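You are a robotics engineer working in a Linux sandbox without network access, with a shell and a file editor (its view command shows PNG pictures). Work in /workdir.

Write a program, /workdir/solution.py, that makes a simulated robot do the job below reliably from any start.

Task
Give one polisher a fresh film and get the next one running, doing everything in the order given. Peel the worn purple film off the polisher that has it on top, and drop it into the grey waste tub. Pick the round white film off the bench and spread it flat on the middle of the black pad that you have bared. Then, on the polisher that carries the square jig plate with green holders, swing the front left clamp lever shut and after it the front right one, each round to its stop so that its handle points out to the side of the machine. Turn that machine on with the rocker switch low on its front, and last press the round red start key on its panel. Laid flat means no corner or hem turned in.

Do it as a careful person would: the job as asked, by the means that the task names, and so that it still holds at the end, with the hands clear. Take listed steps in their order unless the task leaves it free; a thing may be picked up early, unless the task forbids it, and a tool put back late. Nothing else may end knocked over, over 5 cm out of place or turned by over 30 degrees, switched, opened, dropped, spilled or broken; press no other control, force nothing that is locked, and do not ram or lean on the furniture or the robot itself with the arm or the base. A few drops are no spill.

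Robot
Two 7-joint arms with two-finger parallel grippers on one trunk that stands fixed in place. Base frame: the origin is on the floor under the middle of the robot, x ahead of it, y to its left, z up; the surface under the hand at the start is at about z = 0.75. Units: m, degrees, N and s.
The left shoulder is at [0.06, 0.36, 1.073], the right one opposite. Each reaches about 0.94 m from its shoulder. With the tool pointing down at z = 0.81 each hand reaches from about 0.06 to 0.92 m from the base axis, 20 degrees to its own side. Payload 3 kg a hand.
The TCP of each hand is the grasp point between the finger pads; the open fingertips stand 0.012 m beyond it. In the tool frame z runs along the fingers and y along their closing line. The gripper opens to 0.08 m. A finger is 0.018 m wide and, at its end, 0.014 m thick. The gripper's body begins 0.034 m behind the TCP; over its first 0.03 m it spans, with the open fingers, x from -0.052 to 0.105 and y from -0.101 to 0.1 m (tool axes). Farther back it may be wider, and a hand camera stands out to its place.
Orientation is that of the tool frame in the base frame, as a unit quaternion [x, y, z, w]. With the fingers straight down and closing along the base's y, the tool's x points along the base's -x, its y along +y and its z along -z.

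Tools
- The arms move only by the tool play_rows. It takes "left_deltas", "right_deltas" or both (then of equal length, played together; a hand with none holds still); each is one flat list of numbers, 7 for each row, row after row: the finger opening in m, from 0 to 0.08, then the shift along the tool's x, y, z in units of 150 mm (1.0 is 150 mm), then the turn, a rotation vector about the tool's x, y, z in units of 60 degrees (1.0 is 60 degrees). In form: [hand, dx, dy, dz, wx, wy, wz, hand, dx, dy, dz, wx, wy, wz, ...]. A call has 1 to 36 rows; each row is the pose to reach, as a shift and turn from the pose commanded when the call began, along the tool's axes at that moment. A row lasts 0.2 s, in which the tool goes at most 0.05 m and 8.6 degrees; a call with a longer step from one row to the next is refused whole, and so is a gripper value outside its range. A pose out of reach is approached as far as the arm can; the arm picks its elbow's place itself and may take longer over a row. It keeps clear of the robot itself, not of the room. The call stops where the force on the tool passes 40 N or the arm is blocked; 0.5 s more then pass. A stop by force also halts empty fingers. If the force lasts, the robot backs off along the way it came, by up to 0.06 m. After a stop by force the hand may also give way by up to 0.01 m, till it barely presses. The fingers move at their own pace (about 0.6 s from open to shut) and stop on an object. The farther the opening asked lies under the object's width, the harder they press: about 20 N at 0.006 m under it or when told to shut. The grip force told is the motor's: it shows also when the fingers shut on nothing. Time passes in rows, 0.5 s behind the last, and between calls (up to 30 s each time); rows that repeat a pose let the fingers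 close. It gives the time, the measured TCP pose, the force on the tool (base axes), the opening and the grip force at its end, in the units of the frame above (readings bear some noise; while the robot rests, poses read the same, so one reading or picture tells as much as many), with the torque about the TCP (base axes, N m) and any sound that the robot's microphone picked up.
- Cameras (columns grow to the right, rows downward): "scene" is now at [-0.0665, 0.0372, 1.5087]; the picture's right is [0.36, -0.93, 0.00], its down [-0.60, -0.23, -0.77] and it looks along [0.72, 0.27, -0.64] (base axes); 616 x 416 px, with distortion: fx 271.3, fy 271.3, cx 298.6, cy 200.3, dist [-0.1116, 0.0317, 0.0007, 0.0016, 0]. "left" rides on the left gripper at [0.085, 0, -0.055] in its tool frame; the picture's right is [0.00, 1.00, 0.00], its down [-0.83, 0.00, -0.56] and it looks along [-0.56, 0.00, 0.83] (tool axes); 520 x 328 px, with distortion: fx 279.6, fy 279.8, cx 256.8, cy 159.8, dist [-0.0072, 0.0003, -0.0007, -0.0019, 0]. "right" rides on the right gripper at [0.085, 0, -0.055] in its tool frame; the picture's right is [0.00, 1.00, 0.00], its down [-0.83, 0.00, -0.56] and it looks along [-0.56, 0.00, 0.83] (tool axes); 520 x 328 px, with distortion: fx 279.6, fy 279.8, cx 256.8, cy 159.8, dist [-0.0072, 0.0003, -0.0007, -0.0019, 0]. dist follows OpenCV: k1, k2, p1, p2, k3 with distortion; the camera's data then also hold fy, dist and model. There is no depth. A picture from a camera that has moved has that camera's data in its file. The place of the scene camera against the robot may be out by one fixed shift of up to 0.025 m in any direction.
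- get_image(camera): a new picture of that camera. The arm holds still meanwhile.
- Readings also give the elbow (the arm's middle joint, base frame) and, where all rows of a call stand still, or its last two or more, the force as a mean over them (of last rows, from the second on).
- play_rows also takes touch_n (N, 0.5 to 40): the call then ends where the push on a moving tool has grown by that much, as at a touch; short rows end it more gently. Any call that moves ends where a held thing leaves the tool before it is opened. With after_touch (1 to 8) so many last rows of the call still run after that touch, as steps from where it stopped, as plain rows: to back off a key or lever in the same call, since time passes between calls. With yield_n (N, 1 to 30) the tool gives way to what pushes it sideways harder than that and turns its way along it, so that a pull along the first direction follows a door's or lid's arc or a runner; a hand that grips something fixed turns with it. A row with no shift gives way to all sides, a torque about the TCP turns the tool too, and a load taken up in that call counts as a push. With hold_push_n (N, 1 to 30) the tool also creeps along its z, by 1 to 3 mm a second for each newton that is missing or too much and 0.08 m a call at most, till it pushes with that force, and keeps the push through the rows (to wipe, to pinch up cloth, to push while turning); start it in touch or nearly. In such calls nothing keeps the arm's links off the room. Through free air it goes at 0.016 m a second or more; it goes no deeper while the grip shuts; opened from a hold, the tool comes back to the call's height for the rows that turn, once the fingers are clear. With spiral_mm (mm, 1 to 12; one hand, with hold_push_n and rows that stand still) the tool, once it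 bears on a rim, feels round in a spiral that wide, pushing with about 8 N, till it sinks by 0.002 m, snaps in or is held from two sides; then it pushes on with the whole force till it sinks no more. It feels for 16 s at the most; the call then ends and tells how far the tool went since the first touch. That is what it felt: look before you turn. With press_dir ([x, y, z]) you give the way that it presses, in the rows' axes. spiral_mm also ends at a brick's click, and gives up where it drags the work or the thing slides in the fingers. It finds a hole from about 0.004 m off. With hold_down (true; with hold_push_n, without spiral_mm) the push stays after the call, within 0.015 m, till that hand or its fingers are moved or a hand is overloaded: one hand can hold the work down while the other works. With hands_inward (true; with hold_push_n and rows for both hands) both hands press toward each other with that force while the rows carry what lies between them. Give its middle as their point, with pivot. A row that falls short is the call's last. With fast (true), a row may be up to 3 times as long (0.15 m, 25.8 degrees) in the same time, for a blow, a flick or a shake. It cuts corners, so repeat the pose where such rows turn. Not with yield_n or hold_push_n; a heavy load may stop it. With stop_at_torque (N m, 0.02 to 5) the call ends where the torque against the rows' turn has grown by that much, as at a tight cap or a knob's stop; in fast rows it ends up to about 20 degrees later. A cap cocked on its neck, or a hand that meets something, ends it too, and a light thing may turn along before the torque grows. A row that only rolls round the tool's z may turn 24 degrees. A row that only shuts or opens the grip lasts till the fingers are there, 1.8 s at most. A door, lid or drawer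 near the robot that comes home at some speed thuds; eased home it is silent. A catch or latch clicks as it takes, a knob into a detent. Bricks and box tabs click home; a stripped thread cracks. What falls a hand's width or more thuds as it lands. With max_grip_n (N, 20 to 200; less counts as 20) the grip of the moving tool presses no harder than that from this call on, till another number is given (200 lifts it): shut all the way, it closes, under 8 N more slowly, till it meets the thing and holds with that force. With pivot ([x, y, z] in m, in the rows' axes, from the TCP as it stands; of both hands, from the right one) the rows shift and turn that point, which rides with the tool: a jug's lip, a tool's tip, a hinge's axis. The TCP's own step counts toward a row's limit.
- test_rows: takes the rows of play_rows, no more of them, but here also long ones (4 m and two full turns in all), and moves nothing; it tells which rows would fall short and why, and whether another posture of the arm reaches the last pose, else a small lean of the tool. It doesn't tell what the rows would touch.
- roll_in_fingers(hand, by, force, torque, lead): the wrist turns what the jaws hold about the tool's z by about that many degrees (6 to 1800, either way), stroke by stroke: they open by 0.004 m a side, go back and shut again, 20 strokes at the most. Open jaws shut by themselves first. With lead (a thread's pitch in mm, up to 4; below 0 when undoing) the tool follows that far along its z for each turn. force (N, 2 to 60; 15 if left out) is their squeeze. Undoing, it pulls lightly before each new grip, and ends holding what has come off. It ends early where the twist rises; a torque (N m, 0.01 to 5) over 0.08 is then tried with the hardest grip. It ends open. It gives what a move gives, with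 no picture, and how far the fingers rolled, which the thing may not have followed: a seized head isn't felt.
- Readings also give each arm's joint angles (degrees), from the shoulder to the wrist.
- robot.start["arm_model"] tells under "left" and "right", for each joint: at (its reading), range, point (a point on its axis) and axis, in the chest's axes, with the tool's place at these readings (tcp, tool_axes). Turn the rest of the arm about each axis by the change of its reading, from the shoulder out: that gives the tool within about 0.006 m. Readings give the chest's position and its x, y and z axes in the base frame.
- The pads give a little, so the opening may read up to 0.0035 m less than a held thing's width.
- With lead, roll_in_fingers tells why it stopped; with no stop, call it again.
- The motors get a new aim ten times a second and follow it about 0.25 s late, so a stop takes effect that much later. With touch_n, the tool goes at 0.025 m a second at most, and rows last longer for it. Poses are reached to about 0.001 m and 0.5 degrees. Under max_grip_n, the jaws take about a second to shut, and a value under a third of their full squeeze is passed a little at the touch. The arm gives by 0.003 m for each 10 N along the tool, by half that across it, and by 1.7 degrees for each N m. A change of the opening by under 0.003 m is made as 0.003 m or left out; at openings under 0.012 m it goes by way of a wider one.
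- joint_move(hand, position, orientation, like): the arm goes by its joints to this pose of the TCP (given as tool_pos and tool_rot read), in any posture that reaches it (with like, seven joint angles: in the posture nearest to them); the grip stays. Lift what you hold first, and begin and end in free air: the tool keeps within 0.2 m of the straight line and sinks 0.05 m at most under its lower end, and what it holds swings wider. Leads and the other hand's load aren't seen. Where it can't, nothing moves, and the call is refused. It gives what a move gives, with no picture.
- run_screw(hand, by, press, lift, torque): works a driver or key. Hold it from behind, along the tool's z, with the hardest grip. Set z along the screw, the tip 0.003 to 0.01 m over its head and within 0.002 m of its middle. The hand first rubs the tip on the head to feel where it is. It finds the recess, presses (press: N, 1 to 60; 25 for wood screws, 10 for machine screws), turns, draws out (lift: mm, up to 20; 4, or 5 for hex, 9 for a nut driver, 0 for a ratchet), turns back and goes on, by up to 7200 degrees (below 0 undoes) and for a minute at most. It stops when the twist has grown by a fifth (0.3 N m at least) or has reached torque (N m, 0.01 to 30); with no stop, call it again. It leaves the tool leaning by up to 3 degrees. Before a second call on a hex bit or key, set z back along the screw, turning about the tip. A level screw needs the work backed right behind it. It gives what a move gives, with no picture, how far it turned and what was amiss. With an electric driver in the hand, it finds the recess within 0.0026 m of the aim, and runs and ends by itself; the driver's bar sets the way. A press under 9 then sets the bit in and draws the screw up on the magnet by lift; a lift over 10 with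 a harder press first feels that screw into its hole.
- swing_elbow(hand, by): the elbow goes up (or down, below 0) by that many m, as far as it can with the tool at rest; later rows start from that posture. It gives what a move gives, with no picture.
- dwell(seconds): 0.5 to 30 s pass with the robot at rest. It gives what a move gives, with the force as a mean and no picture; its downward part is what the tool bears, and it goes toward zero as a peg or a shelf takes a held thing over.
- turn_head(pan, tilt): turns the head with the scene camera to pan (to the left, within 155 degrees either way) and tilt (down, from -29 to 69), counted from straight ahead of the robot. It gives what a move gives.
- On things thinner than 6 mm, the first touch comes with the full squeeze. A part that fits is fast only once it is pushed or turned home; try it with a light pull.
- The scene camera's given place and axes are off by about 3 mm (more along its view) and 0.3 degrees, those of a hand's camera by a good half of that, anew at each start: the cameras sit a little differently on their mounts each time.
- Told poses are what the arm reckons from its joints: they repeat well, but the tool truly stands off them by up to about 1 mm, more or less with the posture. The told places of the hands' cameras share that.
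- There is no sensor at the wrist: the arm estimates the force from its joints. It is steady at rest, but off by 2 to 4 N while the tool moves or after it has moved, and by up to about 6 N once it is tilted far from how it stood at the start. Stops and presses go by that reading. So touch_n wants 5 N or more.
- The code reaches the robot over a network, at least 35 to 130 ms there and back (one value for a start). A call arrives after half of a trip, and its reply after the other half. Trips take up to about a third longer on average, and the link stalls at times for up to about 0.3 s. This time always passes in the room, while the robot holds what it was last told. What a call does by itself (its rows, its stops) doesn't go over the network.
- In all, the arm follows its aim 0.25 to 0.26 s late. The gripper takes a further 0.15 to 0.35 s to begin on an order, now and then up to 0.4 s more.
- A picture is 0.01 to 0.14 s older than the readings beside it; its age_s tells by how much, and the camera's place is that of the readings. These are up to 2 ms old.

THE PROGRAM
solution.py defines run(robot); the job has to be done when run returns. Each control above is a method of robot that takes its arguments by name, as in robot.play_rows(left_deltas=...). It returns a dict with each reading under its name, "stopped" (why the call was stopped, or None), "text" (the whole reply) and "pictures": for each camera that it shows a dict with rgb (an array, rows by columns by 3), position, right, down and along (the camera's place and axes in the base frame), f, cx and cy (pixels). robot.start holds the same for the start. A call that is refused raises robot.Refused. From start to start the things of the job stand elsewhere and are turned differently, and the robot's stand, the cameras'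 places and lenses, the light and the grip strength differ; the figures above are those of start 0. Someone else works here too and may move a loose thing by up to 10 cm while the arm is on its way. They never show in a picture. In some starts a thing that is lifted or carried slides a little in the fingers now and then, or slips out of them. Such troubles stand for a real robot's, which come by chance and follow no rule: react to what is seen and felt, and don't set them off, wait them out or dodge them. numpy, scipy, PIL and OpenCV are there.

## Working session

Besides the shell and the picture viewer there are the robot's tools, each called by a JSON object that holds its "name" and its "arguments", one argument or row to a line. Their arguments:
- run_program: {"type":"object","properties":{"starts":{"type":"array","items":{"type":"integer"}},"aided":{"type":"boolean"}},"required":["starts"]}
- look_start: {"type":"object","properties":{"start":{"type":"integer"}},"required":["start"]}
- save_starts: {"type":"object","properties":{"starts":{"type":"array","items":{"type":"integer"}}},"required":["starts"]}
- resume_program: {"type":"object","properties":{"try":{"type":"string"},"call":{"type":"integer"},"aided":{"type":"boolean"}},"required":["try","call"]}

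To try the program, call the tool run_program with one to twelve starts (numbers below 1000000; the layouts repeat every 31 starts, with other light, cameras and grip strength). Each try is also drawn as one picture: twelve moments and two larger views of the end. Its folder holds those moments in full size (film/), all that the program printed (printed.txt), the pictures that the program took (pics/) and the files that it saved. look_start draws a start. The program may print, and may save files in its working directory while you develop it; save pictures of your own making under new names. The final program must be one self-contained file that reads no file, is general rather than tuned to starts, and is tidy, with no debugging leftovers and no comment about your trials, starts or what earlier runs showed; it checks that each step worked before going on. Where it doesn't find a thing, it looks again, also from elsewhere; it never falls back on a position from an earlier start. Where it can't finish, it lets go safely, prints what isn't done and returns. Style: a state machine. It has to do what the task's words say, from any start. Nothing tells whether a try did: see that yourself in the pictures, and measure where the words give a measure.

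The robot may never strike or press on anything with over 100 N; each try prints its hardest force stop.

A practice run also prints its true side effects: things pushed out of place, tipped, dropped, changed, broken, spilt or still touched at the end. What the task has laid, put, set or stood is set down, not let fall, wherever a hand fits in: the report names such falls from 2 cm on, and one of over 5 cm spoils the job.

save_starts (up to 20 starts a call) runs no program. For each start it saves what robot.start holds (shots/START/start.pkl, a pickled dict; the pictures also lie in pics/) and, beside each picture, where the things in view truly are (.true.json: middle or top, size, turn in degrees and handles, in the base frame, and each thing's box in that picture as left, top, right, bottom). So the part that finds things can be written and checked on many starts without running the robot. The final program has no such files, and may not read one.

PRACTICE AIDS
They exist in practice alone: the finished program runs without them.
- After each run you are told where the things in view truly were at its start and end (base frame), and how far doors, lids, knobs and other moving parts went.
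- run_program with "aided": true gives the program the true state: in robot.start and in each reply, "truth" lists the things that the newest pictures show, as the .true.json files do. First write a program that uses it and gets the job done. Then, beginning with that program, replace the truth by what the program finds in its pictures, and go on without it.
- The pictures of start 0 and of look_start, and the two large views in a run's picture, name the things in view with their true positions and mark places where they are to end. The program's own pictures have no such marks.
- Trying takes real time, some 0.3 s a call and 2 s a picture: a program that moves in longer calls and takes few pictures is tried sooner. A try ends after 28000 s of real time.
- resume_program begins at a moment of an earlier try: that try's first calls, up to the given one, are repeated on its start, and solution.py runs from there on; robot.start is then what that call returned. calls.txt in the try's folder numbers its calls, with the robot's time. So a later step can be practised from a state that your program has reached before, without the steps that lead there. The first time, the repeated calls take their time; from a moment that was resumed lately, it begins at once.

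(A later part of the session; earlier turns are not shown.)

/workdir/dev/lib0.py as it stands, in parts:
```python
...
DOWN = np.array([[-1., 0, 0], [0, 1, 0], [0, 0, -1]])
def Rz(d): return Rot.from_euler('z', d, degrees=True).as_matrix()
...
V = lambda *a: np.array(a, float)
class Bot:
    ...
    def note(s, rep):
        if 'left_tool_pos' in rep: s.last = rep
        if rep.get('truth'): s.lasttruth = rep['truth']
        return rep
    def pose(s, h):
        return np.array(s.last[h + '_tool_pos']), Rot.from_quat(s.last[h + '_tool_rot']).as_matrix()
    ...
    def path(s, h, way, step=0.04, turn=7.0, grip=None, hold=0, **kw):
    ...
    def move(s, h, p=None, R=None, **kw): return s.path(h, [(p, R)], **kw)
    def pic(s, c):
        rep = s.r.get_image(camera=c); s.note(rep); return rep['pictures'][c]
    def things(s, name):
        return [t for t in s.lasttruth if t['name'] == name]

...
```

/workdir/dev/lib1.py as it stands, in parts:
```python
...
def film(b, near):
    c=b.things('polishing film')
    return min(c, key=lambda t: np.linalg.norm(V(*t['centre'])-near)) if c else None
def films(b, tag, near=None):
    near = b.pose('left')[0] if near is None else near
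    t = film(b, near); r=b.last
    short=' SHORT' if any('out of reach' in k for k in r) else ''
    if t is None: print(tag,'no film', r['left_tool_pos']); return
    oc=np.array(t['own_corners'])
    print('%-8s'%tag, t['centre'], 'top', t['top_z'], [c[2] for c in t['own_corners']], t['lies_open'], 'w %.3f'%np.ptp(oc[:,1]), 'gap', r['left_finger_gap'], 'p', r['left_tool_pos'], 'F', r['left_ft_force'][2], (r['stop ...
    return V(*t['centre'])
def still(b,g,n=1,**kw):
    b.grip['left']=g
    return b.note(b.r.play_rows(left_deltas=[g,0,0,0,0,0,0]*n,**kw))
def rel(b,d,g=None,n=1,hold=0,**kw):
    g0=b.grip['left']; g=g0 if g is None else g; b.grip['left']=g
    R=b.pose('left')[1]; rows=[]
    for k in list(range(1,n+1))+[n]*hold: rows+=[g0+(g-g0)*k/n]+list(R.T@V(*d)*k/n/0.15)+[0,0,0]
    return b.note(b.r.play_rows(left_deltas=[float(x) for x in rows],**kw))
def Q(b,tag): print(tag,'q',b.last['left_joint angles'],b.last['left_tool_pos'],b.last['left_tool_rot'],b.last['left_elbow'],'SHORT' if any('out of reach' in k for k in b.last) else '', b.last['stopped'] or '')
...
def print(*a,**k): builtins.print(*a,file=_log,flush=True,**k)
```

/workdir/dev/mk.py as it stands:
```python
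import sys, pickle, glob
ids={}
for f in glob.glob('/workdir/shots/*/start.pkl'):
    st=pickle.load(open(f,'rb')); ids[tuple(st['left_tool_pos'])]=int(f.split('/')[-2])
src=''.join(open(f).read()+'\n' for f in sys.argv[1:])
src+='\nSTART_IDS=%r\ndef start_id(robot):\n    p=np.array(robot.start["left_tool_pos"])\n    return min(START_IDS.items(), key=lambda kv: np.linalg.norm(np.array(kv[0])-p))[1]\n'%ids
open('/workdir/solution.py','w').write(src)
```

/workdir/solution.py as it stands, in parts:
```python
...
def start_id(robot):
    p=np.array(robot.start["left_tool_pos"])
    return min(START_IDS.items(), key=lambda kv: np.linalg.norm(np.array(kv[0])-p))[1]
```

```bash
cd /workdir; for s in 12 0 6 1; do echo == $s; cat runs/013_start$s/log.txt; done
```

```text
== 12
yaw   0 off [-1.5  2.7] F  2.4 | top  0 c [0 0 0 0] open 1.00 | top 15 c [0 0 0 0] open 1.00 | after top  0 c [0 0 0 0] open 1.00 [0.539 0.402]
yaw  20 off [-1.9 -1.9] F  1.8 | top  0 c [0 0 0 0] open 1.00 | top  0 c [0 0 0 0] open 1.00 | after top  0 c [0 0 0 0] open 1.00 [0.54 0.4 ]
yaw -20 off [-0.9 -1.6] F  2.2 | top  0 c [0 0 0 0] open 1.00 | top  3 c [0 0 3 0] open 1.00 | after top  0 c [0 0 0 0] open 1.00 [0.543 0.409]
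yaw  36 off [ 1.  -2.3] F  2.2 | top  0 c [0 0 0 0] open 1.00 | top 19 c [ 0 14  0 11] open 1.00 | after top  0 c [0 0 0 0] open 1.00 [0.538 0.415]
yaw -36 off [2.4 2.1] F  4.4 | top  0 c [0 0 0 0] open 1.00 | top 18 c [ 7  0 18  0] open 1.00 | after top  0 c [0 0 0 0] open 1.00 [0.537 0.416]
yaw   0 off [-3.   0.2] F  3.5 | top 13 c [0 0 0 0] open 1.00 | top 25 c [0 0 0 0] open 0.94 | after top  1 c [1 0 0 0] open 1.00 [0.537 0.424]
yaw  20 off [-2.4 -1.5] F  3.1 | top  7 c [0 1 0 0] open 1.00 | top 16 c [0 1 0 1] open 1.00 | after top  0 c [0 0 0 0] open 1.00 [0.537 0.423]
yaw -20 off [-0.5 -0.3] F  2.7 | top  4 c [2 0 3 0] open 1.00 | top 17 c [2 0 2 1] open 0.99 | after top  0 c [0 0 0 0] open 1.00 [0.537 0.424]
yaw  36 off [-0.2  2.6] F  1.3 | top  0 c [0 0 0 0] open 1.00 | top  0 c [0 0 0 0] open 1.00 | after top  0 c [0 0 0 0] open 1.00 [0.537 0.424]
yaw -36 off [-1.4 -1.9] F  5.2 | top  1 c [1 0 0 0] open 1.00 | top  1 c [1 0 0 0] open 1.00 | after top  1 c [1 0 0 0] open 1.00 [0.535 0.422]
yaw   0 off [1.  2.7] F  2.8 | top  0 c [0 0 0 0] open 1.00 | top  1 c [1 0 0 0] open 1.00 | after top  1 c [1 0 0 0] open 1.00 [0.535 0.415]
yaw  20 off [2.5 2.3] F  1.9 | top  1 c [1 0 0 0] open 1.00 | top  1 c [1 0 0 0] open 1.00 | after top  1 c [1 0 0 0] open 1.00 [0.535 0.415]
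yaw -20 off [-2.6  2.6] F  2.6 | top  1 c [1 0 0 0] open 1.00 | top 17 c [1 0 0 0] open 1.00 | after top  0 c [0 0 0 0] open 1.00 [0.535 0.417]
yaw  36 off [0.9 2.2] F  4.0 | top  0 c [0 0 0 0] open 1.00 | top  0 c [0 0 0 0] open 1.00 | after top  0 c [0 0 0 0] open 1.00 [0.535 0.418]
yaw -36 off [-0.6 -1.7] F  1.7 | top  0 c [0 0 0 0] open 1.00 | top  0 c [0 0 0 0] open 1.00 | after top  0 c [0 0 0 0] open 1.00 [0.54  0.426]
== 0
yaw   0 off [ 0.8 -1.4] F  6.4 | top 17 c [11  2  1  1] open 0.98 | top 27 c [16  1  3  2] open 0.89 | after top  2 c [0 0 0 0] open 1.00 [0.489 0.402]
yaw  20 off [-2.8 -2.9] F  5.9 | top 20 c [0 5 5 0] open 1.00 | top 26 c [1 6 8 0] open 0.89 | after top  2 c [0 0 0 0] open 1.00 [0.488 0.4  ]
yaw -20 off [1.9 2.5] F  6.4 | top 16 c [15  0  6  0] open 1.00 | top 24 c [21  1  7  1] open 0.90 | after top  2 c [2 0 0 0] open 1.00 [0.489 0.403]
yaw  36 off [0.6 1.4] F  6.3 | top 23 c [ 0 16  0 10] open 1.00 | top 34 c [ 0 23  0 14] open 0.87 | after top  9 c [7 2 2 1] open 1.00 [0.492 0.398]
yaw -36 off [0.3 2.6] F  3.5 | top 13 c [13  0  5  0] open 1.00 | top 27 c [27  0  7  0] open 0.96 | after top  7 c [6 0 3 0] open 1.00 [0.489 0.394]
yaw   0 off [ 1.9 -3. ] F  8.5 | top 20 c [1 0 1 1] open 1.00 | top 26 c [0 0 0 1] open 0.87 | after top  9 c [5 0 5 2] open 1.00 [0.489 0.391]
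yaw  20 off [ 2.1 -2.8] F  7.1 | top 19 c [0 7 0 0] open 0.99 | top 28 c [0 8 0 1] open 0.88 | after top  8 c [3 0 5 0] open 1.00 [0.488 0.392]
yaw -20 off [ 1.4 -1.9] F  8.1 | top 25 c [17  0  2  0] open 1.00 | top 37 c [25  0  6  1] open 0.89 | after top  9 c [5 0 6 0] open 1.00 [0.487 0.39 ]
yaw  36 off [2.2 0.2] F  9.8 | top 21 c [ 0 14  0 15] open 1.00 | top 25 c [ 1 18  0  9] open 0.98 | after top  7 c [6 0 4 0] open 1.00 [0.486 0.394]
yaw -36 off [-1.2 -0.5] F  6.3 | top 20 c [18  0 12  0] open 1.00 | top 20 c [20  0 11  0] open 1.00 | after top  7 c [7 0 4 0] open 1.00 [0.485 0.393]
yaw   0 off [-2.8 -2.3] F  6.2 | top 21 c [0 3 5 0] open 1.00 | top 34 c [9 8 9 3] open 0.87 | after top  9 c [8 0 3 1] open 1.00 [0.485 0.389]
yaw  20 off [1.  0.9] F  7.4 | top 23 c [0 8 0 6] open 1.00 | top 37 c [ 0 21  0 18] open 0.81 | after top  9 c [5 0 5 2] open 1.00 [0.486 0.387]
yaw -20 off [ 0.7 -0.7] F  6.8 | top 22 c [10  0 18  0] open 1.00 | top 27 c [17  0 21  0] open 0.94 | after top  8 c [5 0 4 1] open 1.00 [0.482 0.38 ]
yaw  36 off [3.  2.9] F  6.4 | top 23 c [ 0 10  0 16] open 0.99 | top 41 c [ 0 11  0 33] open 0.79 | after top 11 c [1 4 2 0] open 1.00 [0.482 0.38 ]
yaw -36 off [1.1 0.9] F  4.0 | top 18 c [18  0  6  0] open 1.00 | top 22 c [22  0 12  0] open 0.92 | after top 11 c [8 1 7 0] open 1.00 [0.479 0.376]
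== 6
yaw   0 off [ 0.2 -0.9] F  5.6 | top 20 c [ 8  0 11  0] open 0.98 | top 29 c [13  0 15  0] open 0.86 | after top  1 c [0 0 0 0] open 1.00 [0.49 0.4 ]
yaw   0 off [-0.8 -0.8] F  9.0 | top 15 c [0 0 0 0] open 1.00 | top 24 c [0 0 0 1] open 0.90 | after top  1 c [0 0 0 0] open 1.00 [0.488 0.398]
yaw   0 off [2.9 0.8] F  7.0 | top 18 c [0 0 0 0] open 0.99 | top 24 c [0 0 0 0] open 0.89 | after top  1 c [0 0 0 0] open 1.00 [0.487 0.396]
yaw   0 off [ 1. -1.] F  8.1 | top 16 c [0 0 0 0] open 1.00 | top 23 c [0 0 0 0] open 0.91 | after top  3 c [0 0 3 3] open 1.00 [0.49  0.398]
yaw   0 off [ 1.1 -2.3] F  5.4 | top  6 c [0 1 1 2] open 1.00 | top 18 c [0 0 0 0] open 0.98 | after top  8 c [1 0 1 5] open 1.00 [0.49  0.401]
yaw   0 off [-2.7  2.1] F  8.0 | top 17 c [0 0 0 0] open 1.00 | top 22 c [0 1 0 0] open 0.92 | after top  8 c [1 0 1 6] open 1.00 [0.49  0.401]
yaw   0 off [-2.9  2.9] F  8.7 | top 18 c [0 0 0 0] open 0.99 | top 22 c [0 1 0 0] open 0.91 | after top  9 c [1 0 2 6] open 1.00 [0.489 0.401]
yaw   0 off [2.  1.7] F  6.7 | top 18 c [0 0 0 0] open 1.00 | top 24 c [0 1 0 0] open 0.90 | after top  9 c [2 0 5 7] open 1.00 [0.489 0.4  ]
yaw   0 off [-2.7 -1.8] F  5.5 | top 20 c [0 0 7 7] open 1.00 | top 31 c [ 0  0 15  1] open 0.85 | after top  7 c [2 1 1 5] open 1.00 [0.49 0.4 ]
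yaw   0 off [ 2.1 -0.4] F  5.5 | top 18 c [0 0 0 0] open 0.99 | top 24 c [1 0 0 0] open 0.88 | after top  9 c [3 2 2 8] open 1.00 [0.49  0.398]
yaw   0 off [ 0.8 -2.3] F  6.4 | top 24 c [0 2 9 4] open 0.98 | top 34 c [ 0  3 11  2] open 0.86 | after top  9 c [2 1 2 8] open 1.00 [0.489 0.399]
yaw   0 off [-1.9 -0. ] F  8.1 | top 27 c [ 1  0 13  9] open 0.97 | top 36 c [ 0  0 17  8] open 0.83 | after top  9 c [2 0 2 8] open 1.00 [0.49 0.4 ]
yaw   0 off [1.6 0.2] F  5.8 | top 24 c [ 1  0 17  6] open 0.95 | top 30 c [ 2  0 18  0] open 0.81 | after top 14 c [ 6  1  3 11] open 1.00 [0.488 0.394]
yaw   0 off [-2.4  2.2] F  7.3 | top 40 c [ 3  0 24 22] open 0.84 | top 46 c [ 3  1 29 26] open 0.71 | after top 15 c [ 6  1  3 12] open 1.00 [0.489 0.392]
yaw   0 off [-2.2 -0.4] F  7.4 | top 33 c [ 7  1 15 20] open 0.88 | top 42 c [ 6  1 26 24] open 0.69 | after top 15 c [ 5  1  3 12] open 1.00 [0.486 0.391]
== 1
yaw   0 off [0.1 2.7] F  8.4 | top 13 c [12  0  0  1] open 0.98 | top 17 c [15  0  0  1] open 0.89 | after top  5 c [4 2 1 3] open 1.00 [0.49  0.455]
yaw  20 off [-2.1  2.7] F 11.7 | top 18 c [0 0 3 3] open 1.00 | top 24 c [0 0 0 4] open 0.89 | after top  5 c [5 0 3 3] open 1.00 [0.489 0.453]
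yaw -20 off [-1.1 -0.5] F 22.8 | top 13 c [8 0 5 0] open 1.00 | top 21 c [7 0 8 2] open 0.92 | after top  6 c [3 1 1 4] open 1.00 [0.488 0.456]
yaw  36 off [ 2.  -0.5] F 10.7 | top 21 c [0 2 0 3] open 0.95 | top 30 c [0 4 0 1] open 0.87 | after top  3 c [0 1 0 0] open 1.00 [0.489 0.456]
yaw -36 off [ 0.3 -2.8] F  4.5 | top 17 c [13  0  6  0] open 1.00 | top 26 c [17  0  9  0] open 0.88 | after top  6 c [2 0 1 6] open 1.00 [0.487 0.456]
yaw   0 off [1.5 0.2] F 10.4 | top 17 c [1 1 0 0] open 0.99 | top 24 c [1 2 0 0] open 0.88 | after top  4 c [1 0 3 2] open 1.00 [0.486 0.456]
yaw  20 off [-1.   1.7] F 16.3 | top 15 c [0 0 0 0] open 1.00 | top 23 c [0 0 0 0] open 0.90 | after top  4 c [2 0 0 0] open 1.00 [0.485 0.454]
yaw -20 off [-1.2 -0.3] F 10.6 | top 15 c [11  0 13  0] open 1.00 | top 23 c [17  0 17  1] open 0.90 | after top  4 c [1 2 0 0] open 1.00 [0.484 0.455]
yaw  36 off [-2.2 -0.6] F  6.3 | top 17 c [0 0 0 4] open 1.00 | top 23 c [0 1 0 3] open 0.87 | after top  7 c [7 5 2 3] open 1.00 [0.48  0.455]
yaw -36 off [-1.8 -1.4] F 20.2 | top 19 c [ 9  0 18  0] open 0.99 | top 27 c [13  0 27  0] open 0.84 | after top  7 c [7 4 3 2] open 1.00 [0.479 0.453]
yaw   0 off [ 1.5 -1.3] F 18.9 | top 19 c [1 0 7 1] open 1.00 | top 28 c [ 1  0 10  1] open 0.84 | after top  5 c [4 4 4 2] open 1.00 [0.479 0.451]
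yaw  20 off [-0.1  2.9] F 10.4 | top 20 c [1 2 0 0] open 1.00 | top 30 c [3 5 0 1] open 0.87 | after top  6 c [3 4 5 3] open 1.00 [0.479 0.45 ]
yaw -20 off [2.8 1.3] F 17.6 | top 15 c [15  0 15  0] open 1.00 | top 22 c [20  0 20  0] open 0.89 | after top  6 c [3 5 3 3] open 1.00 [0.477 0.449]
yaw  36 off [ 0.2 -1.3] F 17.7 | top 22 c [ 0 11  0  5] open 0.95 | top 41 c [ 0 34  0 10] open 0.78 | after top  6 c [2 1 1 0] open 1.00 [0.478 0.45 ]
yaw -36 off [-2.   2.8] F  9.6 | top 27 c [ 6  0 27  0] open 0.95 | top 33 c [ 3  0 28  0] open 0.85 | after top  7 c [1 3 1 0] open 1.00 [0.477 0.45 ]
```

```bash
cd /workdir; cat > dev/e12.py <<'E'
def brief(b,near,z0=0.75):
    t=film(b,near); oc=np.array(t['own_corners']); c=V(*t['centre'])
    return 'd %s top %2.0f c %s o %.2f'%(((c-near)[:2]*1e3).round().astype(int),(t['top_z']-z0)*1e3, ((oc[:,2]-z0)*1e3).round().astype(int), t['lies_open'])
def where(b,near): return V(*film(b,near)['centre'])
def pick(b,p,plan,rise,tag):
    z0=p[2]
    b.path('left',[(p+V(0,0,0.04),DOWN),(p+V(0,0,0.016),DOWN)],grip=0.08,step=0.02,hold=1)
    still(b,0.08,5,hold_push_n=plan[0][0]); s='%s F %4.1f |'%(tag,b.last['left_ft_force'][2])
    for F,g in plan:
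        still(b,g,1,hold_push_n=F); s+=' g%.0f F%.0f %s |'%(b.last['left_finger_gap']*1e3,b.last['left_ft_force'][2],brief(b,p,z0)[8:]+(b.last['stopped'] or ''))
    b.pic('left')
    if rise==0:
        rel(b,(0,0,0.004)); s+=' z%.1f %s |'%((b.last['left_tool_pos'][2]-z0)*1e3,brief(b,p,z0)[8:]); still(b,0.032)
    else:
        b.grip['left']=0.032; rel(b,(0,0,rise))
    s+=' z%.1f %s |'%((b.last['left_tool_pos'][2]-z0)*1e3,brief(b,p,z0)[8:])
    b.move('left',p+V(0,0,0.08),DOWN,step=0.01); b.pic('left')
    print(s,'UP',brief(b,p,z0))
    return where(b,p)[2]>z0+0.04
def lay(b,p,plan,tag):
    s=tag
    for z,g in plan:
        b.move('left',p+V(0,0,z),DOWN,step=0.008,grip=g); s+=' z%.0f g%.0f %s |'%(z*1e3,g*1e3,brief(b,p,p[2]))
    b.move('left',p+V(-0.03,0,0.13),DOWN,step=0.015); b.pic('left'); print(s,'LAID',brief(b,p,p[2]))
def nudge(b,seat,F):
    c=where(b,seat); c[2]=seat[2]; d=seat-c
    if np.linalg.norm(d)<0.003: d=V(0.006,0.005,0)
    b.path('left',[(c+V(0,0,0.04),DOWN),(c+V(0,0,0.016),DOWN)],grip=0.07,step=0.02,hold=1)
    still(b,0.07,5,hold_push_n=F); s='nudge F%.1f d %s before %s'%(b.last['left_ft_force'][2],(d*1e3).round(),brief(b,seat,seat[2]))
    rel(b,d,n=4,hold=1,hold_push_n=F); s+=' Fx %s moved %s'%(b.last['left_ft_force'],((b.pose('left')[0]-c)*1e3).round(1))
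    b.move('left',b.pose('left')[0]+V(0,0,0.03),DOWN,step=0.01); print(s,'after',brief(b,seat,seat[2]))
def run(robot):
    b = Bot(robot); sid=start_id(robot)
    plan,rise,lp={12:([(6,0.07),(5,0.058),(5,0.046)],0,[(0.05,0.032),(0.05,0.05),(0.044,0.05),(0.044,0.065),(0.038,0.065),(0.038,0.08)]),
               0:([(7,0.068),(4,0.056),(4,0.043)],0.005,[(0.055,0.032),(0.055,0.08)]),
               5:([(6,0.07),(5,0.058),(5,0.044)],0.005,[(0.055,0.032),(0.055,0.056),(0.045,0.056),(0.045,0.08),(0.025,0.08)]),
               2:([(6,0.07),(6,0.042)],0,[(0.048,0.032),(0.048,0.08)])}[sid]
    fs = sorted([V(*t['centre']) for t in b.things('polishing film')], key=lambda p: p[2]); w, seat = fs[0], fs[-1]
    tub=b.things('waste water tub')[0]; tc=V(*tub['centre']); yaw=(tub['yaw']+90)%180-90; yaw-=np.clip(yaw,-35,35)
    b.move('right',V(0.45,-0.4,1.25),DOWN)
    b.move('left',V(seat[0]-0.03,seat[1],1.15),DOWN,grip=0.08); b.pic('left')
    b.path('left',[(seat+V(0,0,0.07),DOWN),(seat+V(0,0,0.017),DOWN)],step=0.02,hold=1)
    still(b,0.08,6,hold_push_n=12); still(b,0.04,1,hold_push_n=12); still(b,0.0,1)
    b.move('left',seat+V(0,0,0.12),DOWN,step=0.015); films(b,'up')
    R=Rz(yaw)@DOWN
    b.path('left',[(V(w[0]+0.07,seat[1]-0.03,1.14),DOWN),(V(tc[0],tc[1],1.05),R),(V(tc[0],tc[1],0.86),R)])
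    still(b,0.08,3)
    b.path('left',[(V(tc[0],tc[1],1.0),R),(V(w[0]+0.03,w[1],1.0),DOWN),(V(w[0]+0.03,w[1],0.9),DOWN)]); Q(b,'hover'); b.pic('left')
    b.move('left',w+V(0,0,0.08),DOWN); Q(b,'hover')
    if sid in (5,2):
        b.note(robot.swing_elbow(hand='left',by=-0.15)); Q(b,'swing'); b.pic('scene')
    for k in range(5):
        if pick(b,w,plan,rise,'W'):
            if k>=3: break
            lay(b,w,lp,'  bench')
        w=where(b,w); w[2]=0.75
    Q(b,'held')
    b.path('left',[(V(w[0]+0.04,w[1],0.92),DOWN),(V(w[0]+0.04,w[1],1.13),DOWN),(V(seat[0],seat[1],1.13),DOWN),(seat+V(0,0,0.07),DOWN)],step=0.025); Q(b,'carry')
    if where(b,seat)[2]<1: return
    lay(b,seat,lp,'  pad')
    for F in (4,7): nudge(b,seat,F)
    c=where(b,seat); c[2]=seat[2]
    if pick(b,c,[(F+4,g) for F,g in plan],rise,'P'): lay(b,seat,lp,'  pad')
    b.move('left',seat+V(-0.03,0,0.13),DOWN,step=0.02); b.pic('left')
E
python3 dev/mk.py dev/lib0.py dev/lib1.py dev/e12.py
```

```text
(no output)
```

{"name": "run_program", "arguments": {
  "starts": [12,0,5,2],
  "aided": true
}}

```text
start 12: the program ran to its end; ended at 107 s after 78 calls; force stops 0; side effects: none; picture: runs/014_start12/film.png
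truly, at the start (base frame, m): polishing film middle [0.812, 0.419, 1.019], its own corners [[0.767, 0.464, 1.019], [0.767, 0.374, 1.019], [0.857, 0.374, 1.019], [0.857, 0.464, 1.019]], 100% lying open; waste water tub middle [0.525, 0.062, 0.8], turned -3.0 degrees; polishing film middle [0.54, 0.4, 0.75], its own corners [[0.495, 0.445, 0.75], [0.495, 0.355, 0.75], [0.585, 0.355, 0.75], [0.585, 0.445, 0.75]], 100% lying open; first polisher pad seat top [0.812, 0.419, 1.019], turned -90.0 degrees; front left clamp lever middle [0.708, 0.014, 1.043], turned to 115.0 degrees (shut 0.0, open 115.0); front right clamp lever middle [0.702, -0.162, 1.043], turned to 115.0 degrees (shut 0.0, open 115.0); mains switch middle [0.639, -0.152, 0.785], turned to -12.0 degrees (shut -12.0, open 12.0); start key middle [0.659, -0.125, 0.87], slid to -0.0 (shut 0.0, open 0.001); front right clamp lever middle [0.697, 0.324, 1.043], turned to 112.0 degrees (shut 0.0, open 115.0); front left clamp lever middle [0.701, 0.501, 1.043], turned to 115.0 degrees (shut 0.0, open 115.0); green-holder polishing jig middle [0.811, -0.073, 1.029], turned -91.0 degrees; rubber polishing pad middle [0.812, 0.419, 1.016], turned -90.0 degrees; platen middle [0.812, 0.419, 1.008], turned to -0.0 degrees (shut 0.0, open 360.0)
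truly, at the end (base frame, m): polishing film middle [0.531, 0.062, 0.764], its own corners [[0.493, 0.107, 0.754], [0.482, 0.025, 0.767], [0.568, 0.015, 0.754], [0.58, 0.097, 0.757]], 100% lying open; waste water tub middle [0.525, 0.062, 0.8], turned -3.0 degrees; polishing film middle [0.525, 0.465, 0.754], its own corners [[0.522, 0.528, 0.757], [0.462, 0.463, 0.75], [0.528, 0.402, 0.75], [0.588, 0.469, 0.752]], 100% lying open; first polisher pad seat top [0.812, 0.419, 1.019], turned -90.0 degrees; front left clamp lever middle [0.708, 0.014, 1.043], turned to 115.0 degrees (shut 0.0, open 115.0); front right clamp lever middle [0.702, -0.162, 1.043], turned to 115.0 degrees (shut 0.0, open 115.0); mains switch middle [0.639, -0.152, 0.785], turned to -12.0 degrees (shut -12.0, open 12.0); start key middle [0.659, -0.125, 0.87], slid to -0.0 (shut 0.0, open 0.001); rubber polishing pad middle [0.812, 0.419, 1.016], turned -90.0 degrees; platen middle [0.812, 0.419, 1.008], turned to 0.0 degrees (shut 0.0, open 360.0); back left clamp lever middle [0.911, 0.502, 1.043], turned to 115.0 degrees (shut 0.0, open 115.0); back right clamp lever middle [0.913, 0.325, 1.043], turned to 115.0 degrees (shut 0.0, open 115.0); front right clamp lever middle [0.697, 0.324, 1.043], turned to 112.0 degrees (shut 0.0, open 115.0); first fibre polisher middle [0.78, 0.416, 0.912], turned -90.0 degrees; start key middle [0.654, 0.361, 0.87], slid to -0.0 (shut 0.0, open 0.001); rubber polishing pad middle [0.848, 0.197, 0.815], turned -93.0 degrees
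truly, parts that move: front left clamp lever turns from 0 (shut) to 115 (open) degrees: 115 at the start, 115 to 115 on the way, 115 at the end; front right clamp lever turns from 0 (shut) to 115 (open) degrees: 115 at the start, 115 to 115 on the way, 115 at the end; mains switch turns from -12 (shut) to 12 (open) degrees: -12 at the start, -12 to -12 on the way, -12 at the end; start key slides from 0 (shut) to 1 (open) mm: -0 at the start, -0 to -0 on the way, -0 at the end; front right clamp lever turns from 0 (shut) to 115 (open) degrees: 112 at the start, 112 to 112 on the way, 112 at the end; front left clamp lever turns from 0 (shut) to 115 (open) degrees: 115 at the start, 115 to 115 on the way, 115 at the end; platen turns from 0 (shut) to 360 (open) degrees: -0 at the start, -0 to -0 on the way, 0 at the end; back left clamp lever turns from 0 (shut) to 115 (open) degrees: 115 at the start, 115 to 115 on the way, 115 at the end

start 0: the program ran to its end; ended at 128 s after 85 calls; force stops 0; side effects: none; picture: runs/014_start0/film.png
truly, at the start (base frame, m): polishing film middle [0.762, 0.419, 1.019], its own corners [[0.717, 0.464, 1.019], [0.717, 0.374, 1.019], [0.807, 0.374, 1.019], [0.807, 0.464, 1.019]], 100% lying open; waste water tub middle [0.478, 0.047, 0.8], turned 105.0 degrees; polishing film middle [0.49, 0.4, 0.75], its own corners [[0.445, 0.445, 0.75], [0.445, 0.355, 0.75], [0.535, 0.355, 0.75], [0.535, 0.445, 0.75]], 100% lying open; first polisher pad seat top [0.762, 0.419, 1.019], turned -90.0 degrees; front left clamp lever middle [0.658, 0.014, 1.043], turned to 115.0 degrees (shut 0.0, open 115.0); front right clamp lever middle [0.652, -0.162, 1.043], turned to 115.0 degrees (shut 0.0, open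 115.0); mains switch middle [0.589, -0.152, 0.785], turned to -12.0 degrees (shut -12.0, open 12.0); start key middle [0.609, -0.125, 0.87], slid to -0.0 (shut 0.0, open 0.001); front right clamp lever middle [0.647, 0.324, 1.043], turned to 112.0 degrees (shut 0.0, open 115.0); front left clamp lever middle [0.651, 0.501, 1.043], turned to 115.0 degrees (shut 0.0, open 115.0); rubber polishing pad middle [0.762, 0.419, 1.016], turned -90.0 degrees; platen middle [0.762, 0.419, 1.008], turned to -0.0 degrees (shut 0.0, open 360.0); back right clamp lever middle [0.863, 0.325, 1.043], turned to 115.0 degrees (shut 0.0, open 115.0); back left clamp lever middle [0.861, 0.502, 1.043], turned to 115.0 degrees (shut 0.0, open 115.0); green-holder polishing jig middle [0.761, -0.073, 1.029], turned -91.0 degrees; start key middle [0.604, 0.361, 0.87], slid to -0.0 (shut 0.0, open 0.001)
truly, at the end (base frame, m): polishing film middle [0.478, 0.048, 0.769], its own corners [[0.479, 0.106, 0.754], [0.419, 0.051, 0.754], [0.48, -0.012, 0.765], [0.537, 0.047, 0.784]], 98% lying open; waste water tub middle [0.478, 0.047, 0.8], turned 105.0 degrees; polishing film middle [0.766, 0.42, 1.021], its own corners [[0.717, 0.46, 1.022], [0.726, 0.371, 1.02], [0.815, 0.379, 1.019], [0.806, 0.468, 1.021]], 100% lying open; first polisher pad seat top [0.762, 0.419, 1.019], turned -90.0 degrees; front left clamp lever middle [0.658, 0.014, 1.043], turned to 115.0 degrees (shut 0.0, open 115.0); front right clamp lever middle [0.652, -0.162, 1.043], turned to 115.0 degrees (shut 0.0, open 115.0); mains switch middle [0.589, -0.152, 0.785], turned to -12.0 degrees (shut -12.0, open 12.0); start key middle [0.609, -0.125, 0.87], slid to -0.0 (shut 0.0, open 0.001); rubber polishing pad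 middle [0.762, 0.419, 1.016], turned -90.0 degrees; platen middle [0.762, 0.419, 1.008], turned to 0.0 degrees (shut 0.0, open 360.0); front left clamp lever middle [0.651, 0.501, 1.043], turned to 115.0 degrees (shut 0.0, open 115.0); front right clamp lever middle [0.647, 0.324, 1.043], turned to 112.0 degrees (shut 0.0, open 115.0); back left clamp lever middle [0.861, 0.502, 1.043], turned to 115.0 degrees (shut 0.0, open 115.0); back right clamp lever middle [0.863, 0.325, 1.043], turned to 115.0 degrees (shut 0.0, open 115.0); first fibre polisher middle [0.73, 0.416, 0.912], turned -90.0 degrees; fibre connector middle [0.817, 0.715, 0.963], turned -100.0 degrees
truly, parts that move: front left clamp lever turns from 0 (shut) to 115 (open) degrees: 115 at the start, 115 to 115 on the way, 115 at the end; front right clamp lever turns from 0 (shut) to 115 (open) degrees: 115 at the start, 115 to 115 on the way, 115 at the end; mains switch turns from -12 (shut) to 12 (open) degrees: -12 at the start, -12 to -12 on the way, -12 at the end; start key slides from 0 (shut) to 1 (open) mm: -0 at the start, -0 to -0 on the way, -0 at the end; front right clamp lever turns from 0 (shut) to 115 (open) degrees: 112 at the start, 112 to 112 on the way, 112 at the end; front left clamp lever turns from 0 (shut) to 115 (open) degrees: 115 at the start, 115 to 115 on the way, 115 at the end; platen turns from 0 (shut) to 360 (open) degrees: -0 at the start, -0 to -0 on the way, 0 at the end; back right clamp lever turns from 0 (shut) to 115 (open) degrees: 115 at the start, 115 to 115 on the way, 115 at the end

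start 5: the program ran to its end; ended at 145 s after 99 calls; force stops 1, the hardest at 40 N; side effects: none; picture: runs/014_start5/film.png
truly, at the start (base frame, m): polishing film middle [0.662, 0.419, 1.019], its own corners [[0.617, 0.464, 1.019], [0.617, 0.374, 1.019], [0.707, 0.374, 1.019], [0.707, 0.464, 1.019]], 100% lying open; waste water tub middle [0.359, 0.064, 0.8], turned 3.0 degrees; polishing film middle [0.39, 0.4, 0.75], its own corners [[0.345, 0.445, 0.75], [0.345, 0.355, 0.75], [0.435, 0.355, 0.75], [0.435, 0.445, 0.75]], 100% lying open; first polisher pad seat top [0.662, 0.419, 1.019], turned -90.0 degrees; front left clamp lever middle [0.558, 0.014, 1.043], turned to 115.0 degrees (shut 0.0, open 115.0); front right clamp lever middle [0.552, -0.162, 1.043], turned to 115.0 degrees (shut 0.0, open 115.0); mains switch middle [0.489, -0.152, 0.785], turned to -12.0 degrees (shut -12.0, open 12.0); start key middle [0.509, -0.125, 0.87], slid to -0.0 (shut 0.0, open 0.001); green-holder polishing jig middle [0.661, -0.073, 1.029], turned -91.0 degrees; back right clamp lever middle [0.751, -0.181, 1.043], turned to 0.0 degrees (shut 0.0, open 115.0); front right clamp lever middle [0.547, 0.324, 1.043], turned to 112.0 degrees (shut 0.0, open 115.0); back left clamp lever middle [0.758, 0.034, 1.043], turned to 0.0 degrees (shut 0.0, open 115.0); front left clamp lever middle [0.551, 0.501, 1.043], turned to 115.0 degrees (shut 0.0, open 115.0); rubber polishing pad middle [0.662, 0.419, 1.016], turned -90.0 degrees; back right clamp lever middle [0.763, 0.325, 1.043], turned to 115.0 degrees (shut 0.0, open 115.0); platen middle [0.662, 0.419, 1.008], turned to -0.0 degrees (shut 0.0, open 360.0)
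truly, at the end (base frame, m): polishing film middle [0.367, 0.064, 0.766], its own corners [[0.322, 0.105, 0.767], [0.324, 0.021, 0.773], [0.41, 0.023, 0.76], [0.409, 0.108, 0.754]], 100% lying open; waste water tub middle [0.359, 0.064, 0.8], turned 3.0 degrees; polishing film middle [0.67, 0.425, 1.02], its own corners [[0.624, 0.468, 1.023], [0.626, 0.379, 1.02], [0.716, 0.381, 1.02], [0.714, 0.471, 1.021]], 100% lying open; first polisher pad seat top [0.662, 0.419, 1.019], turned -90.0 degrees; front left clamp lever middle [0.558, 0.014, 1.043], turned to 115.0 degrees (shut 0.0, open 115.0); front right clamp lever middle [0.552, -0.162, 1.043], turned to 115.0 degrees (shut 0.0, open 115.0); mains switch middle [0.489, -0.152, 0.785], turned to -12.0 degrees (shut -12.0, open 12.0); start key middle [0.509, -0.125, 0.87], slid to -0.0 (shut 0.0, open 0.001); rubber polishing pad middle [0.662, 0.419, 1.016], turned -90.0 degrees; platen middle [0.662, 0.419, 1.008], turned to 0.0 degrees (shut 0.0, open 360.0); front left clamp lever middle [0.551, 0.501, 1.043], turned to 115.0 degrees (shut 0.0, open 115.0); front right clamp lever middle [0.547, 0.324, 1.043], turned to 112.0 degrees (shut 0.0, open 115.0); back left clamp lever middle [0.761, 0.502, 1.043], turned to 115.0 degrees (shut 0.0, open 115.0); back right clamp lever middle [0.763, 0.325, 1.043], turned to 115.0 degrees (shut 0.0, open 115.0); first fibre polisher middle [0.63, 0.416, 0.912], turned -90.0 degrees; down key middle [0.504, 0.429, 0.87], slid to -0.0 (shut 0.0, open 0.001)
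truly, parts that move: front left clamp lever turns from 0 (shut) to 115 (open) degrees: 115 at the start, 115 to 115 on the way, 115 at the end; front right clamp lever turns from 0 (shut) to 115 (open) degrees: 115 at the start, 115 to 115 on the way, 115 at the end; mains switch turns from -12 (shut) to 12 (open) degrees: -12 at the start, -12 to -12 on the way, -12 at the end; start key slides from 0 (shut) to 1 (open) mm: -0 at the start, -0 to -0 on the way, -0 at the end; back right clamp lever turns from 0 (shut) to 115 (open) degrees: 0 at the start, 0 to 0 on the way, 0 at the end; front right clamp lever turns from 0 (shut) to 115 (open) degrees: 112 at the start, 112 to 112 on the way, 112 at the end; back left clamp lever turns from 0 (shut) to 115 (open) degrees: 0 at the start, 0 to 115 on the way, 115 at the end; front left clamp lever turns from 0 (shut) to 115 (open) degrees: 115 at the start, 115 to 115 on the way, 115 at the end

start 2: the program ran to its end; ended at 126 s after 87 calls; force stops 0; side effects: none; picture: runs/014_start2/film.png
truly, at the start (base frame, m): polishing film middle [0.612, 0.419, 1.019], its own corners [[0.567, 0.464, 1.019], [0.567, 0.374, 1.019], [0.657, 0.374, 1.019], [0.657, 0.464, 1.019]], 100% lying open; waste water tub middle [0.309, 0.083, 0.8], turned 88.0 degrees; polishing film middle [0.34, 0.4, 0.75], its own corners [[0.295, 0.445, 0.75], [0.295, 0.355, 0.75], [0.385, 0.355, 0.75], [0.385, 0.445, 0.75]], 100% lying open; first polisher pad seat top [0.612, 0.419, 1.019], turned -90.0 degrees; front left clamp lever middle [0.508, 0.014, 1.043], turned to 115.0 degrees (shut 0.0, open 115.0); front right clamp lever middle [0.502, -0.162, 1.043], turned to 115.0 degrees (shut 0.0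, open 115.0); mains switch middle [0.439, -0.152, 0.785], turned to -12.0 degrees (shut -12.0, open 12.0); start key middle [0.459, -0.125, 0.87], slid to -0.0 (shut 0.0, open 0.001); green-holder polishing jig middle [0.611, -0.072, 1.029], turned -91.0 degrees; front right clamp lever middle [0.497, 0.324, 1.043], turned to 112.0 degrees (shut 0.0, open 115.0); back right clamp lever middle [0.713, 0.326, 1.043], turned to 115.0 degrees (shut 0.0, open 115.0); platen middle [0.618, -0.069, 1.008], turned to 0.0 degrees (shut 0.0, open 360.0); rubber polishing pad middle [0.612, 0.419, 1.016], turned -90.0 degrees; front left clamp lever middle [0.501, 0.501, 1.043], turned to 115.0 degrees (shut 0.0, open 115.0); platen middle [0.612, 0.419, 1.008], turned to -0.0 degrees (shut 0.0, open 360.0); back right clamp lever middle [0.701, -0.181, 1.043], turned to 0.0 degrees (shut 0.0, open 115.0)
truly, at the end (base frame, m): polishing film middle [0.309, 0.085, 0.767], its own corners [[0.251, 0.081, 0.754], [0.307, 0.024, 0.765], [0.367, 0.09, 0.754], [0.311, 0.146, 0.764]], 96% lying open; waste water tub middle [0.309, 0.083, 0.8], turned 88.0 degrees; polishing film middle [0.613, 0.42, 1.02], its own corners [[0.551, 0.433, 1.019], [0.601, 0.358, 1.019], [0.675, 0.407, 1.019], [0.626, 0.482, 1.019]], 100% lying open; first polisher pad seat top [0.612, 0.419, 1.019], turned -90.0 degrees; front left clamp lever middle [0.508, 0.014, 1.043], turned to 115.0 degrees (shut 0.0, open 115.0); front right clamp lever middle [0.502, -0.162, 1.043], turned to 115.0 degrees (shut 0.0, open 115.0); mains switch middle [0.439, -0.152, 0.785], turned to -12.0 degrees (shut -12.0, open 12.0); start key middle [0.459, -0.125, 0.87], slid to -0.0 (shut 0.0, open 0.001); rubber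 polishing pad middle [0.612, 0.419, 1.016], turned -90.0 degrees; platen middle [0.612, 0.419, 1.008], turned to -0.0 degrees (shut 0.0, open 360.0); front left clamp lever middle [0.501, 0.501, 1.043], turned to 115.0 degrees (shut 0.0, open 115.0); front right clamp lever middle [0.497, 0.324, 1.043], turned to 112.0 degrees (shut 0.0, open 115.0); back left clamp lever middle [0.71, 0.503, 1.043], turned to 115.0 degrees (shut 0.0, open 115.0); back right clamp lever middle [0.713, 0.326, 1.043], turned to 115.0 degrees (shut 0.0, open 115.0); first fibre polisher middle [0.58, 0.416, 0.912], turned -90.0 degrees; fibre connector middle [0.666, 0.715, 0.963], turned -100.0 degrees
truly, parts that move: front left clamp lever turns from 0 (shut) to 115 (open) degrees: 115 at the start, 115 to 115 on the way, 115 at the end; front right clamp lever turns from 0 (shut) to 115 (open) degrees: 115 at the start, 115 to 115 on the way, 115 at the end; mains switch turns from -12 (shut) to 12 (open) degrees: -12 at the start, -12 to -12 on the way, -12 at the end; start key slides from 0 (shut) to 1 (open) mm: -0 at the start, -0 to -0 on the way, -0 at the end; front right clamp lever turns from 0 (shut) to 115 (open) degrees: 112 at the start, 112 to 112 on the way, 112 at the end; back right clamp lever turns from 0 (shut) to 115 (open) degrees: 115 at the start, 115 to 115 on the way, 115 at the end; platen turns from 0 (shut) to 360 (open) degrees: 0 at the start, 0 to 0 on the way, 0 at the end; front left clamp lever turns from 0 (shut) to 115 (open) degrees: 115 at the start, 115 to 115 on the way, 115 at the end
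```

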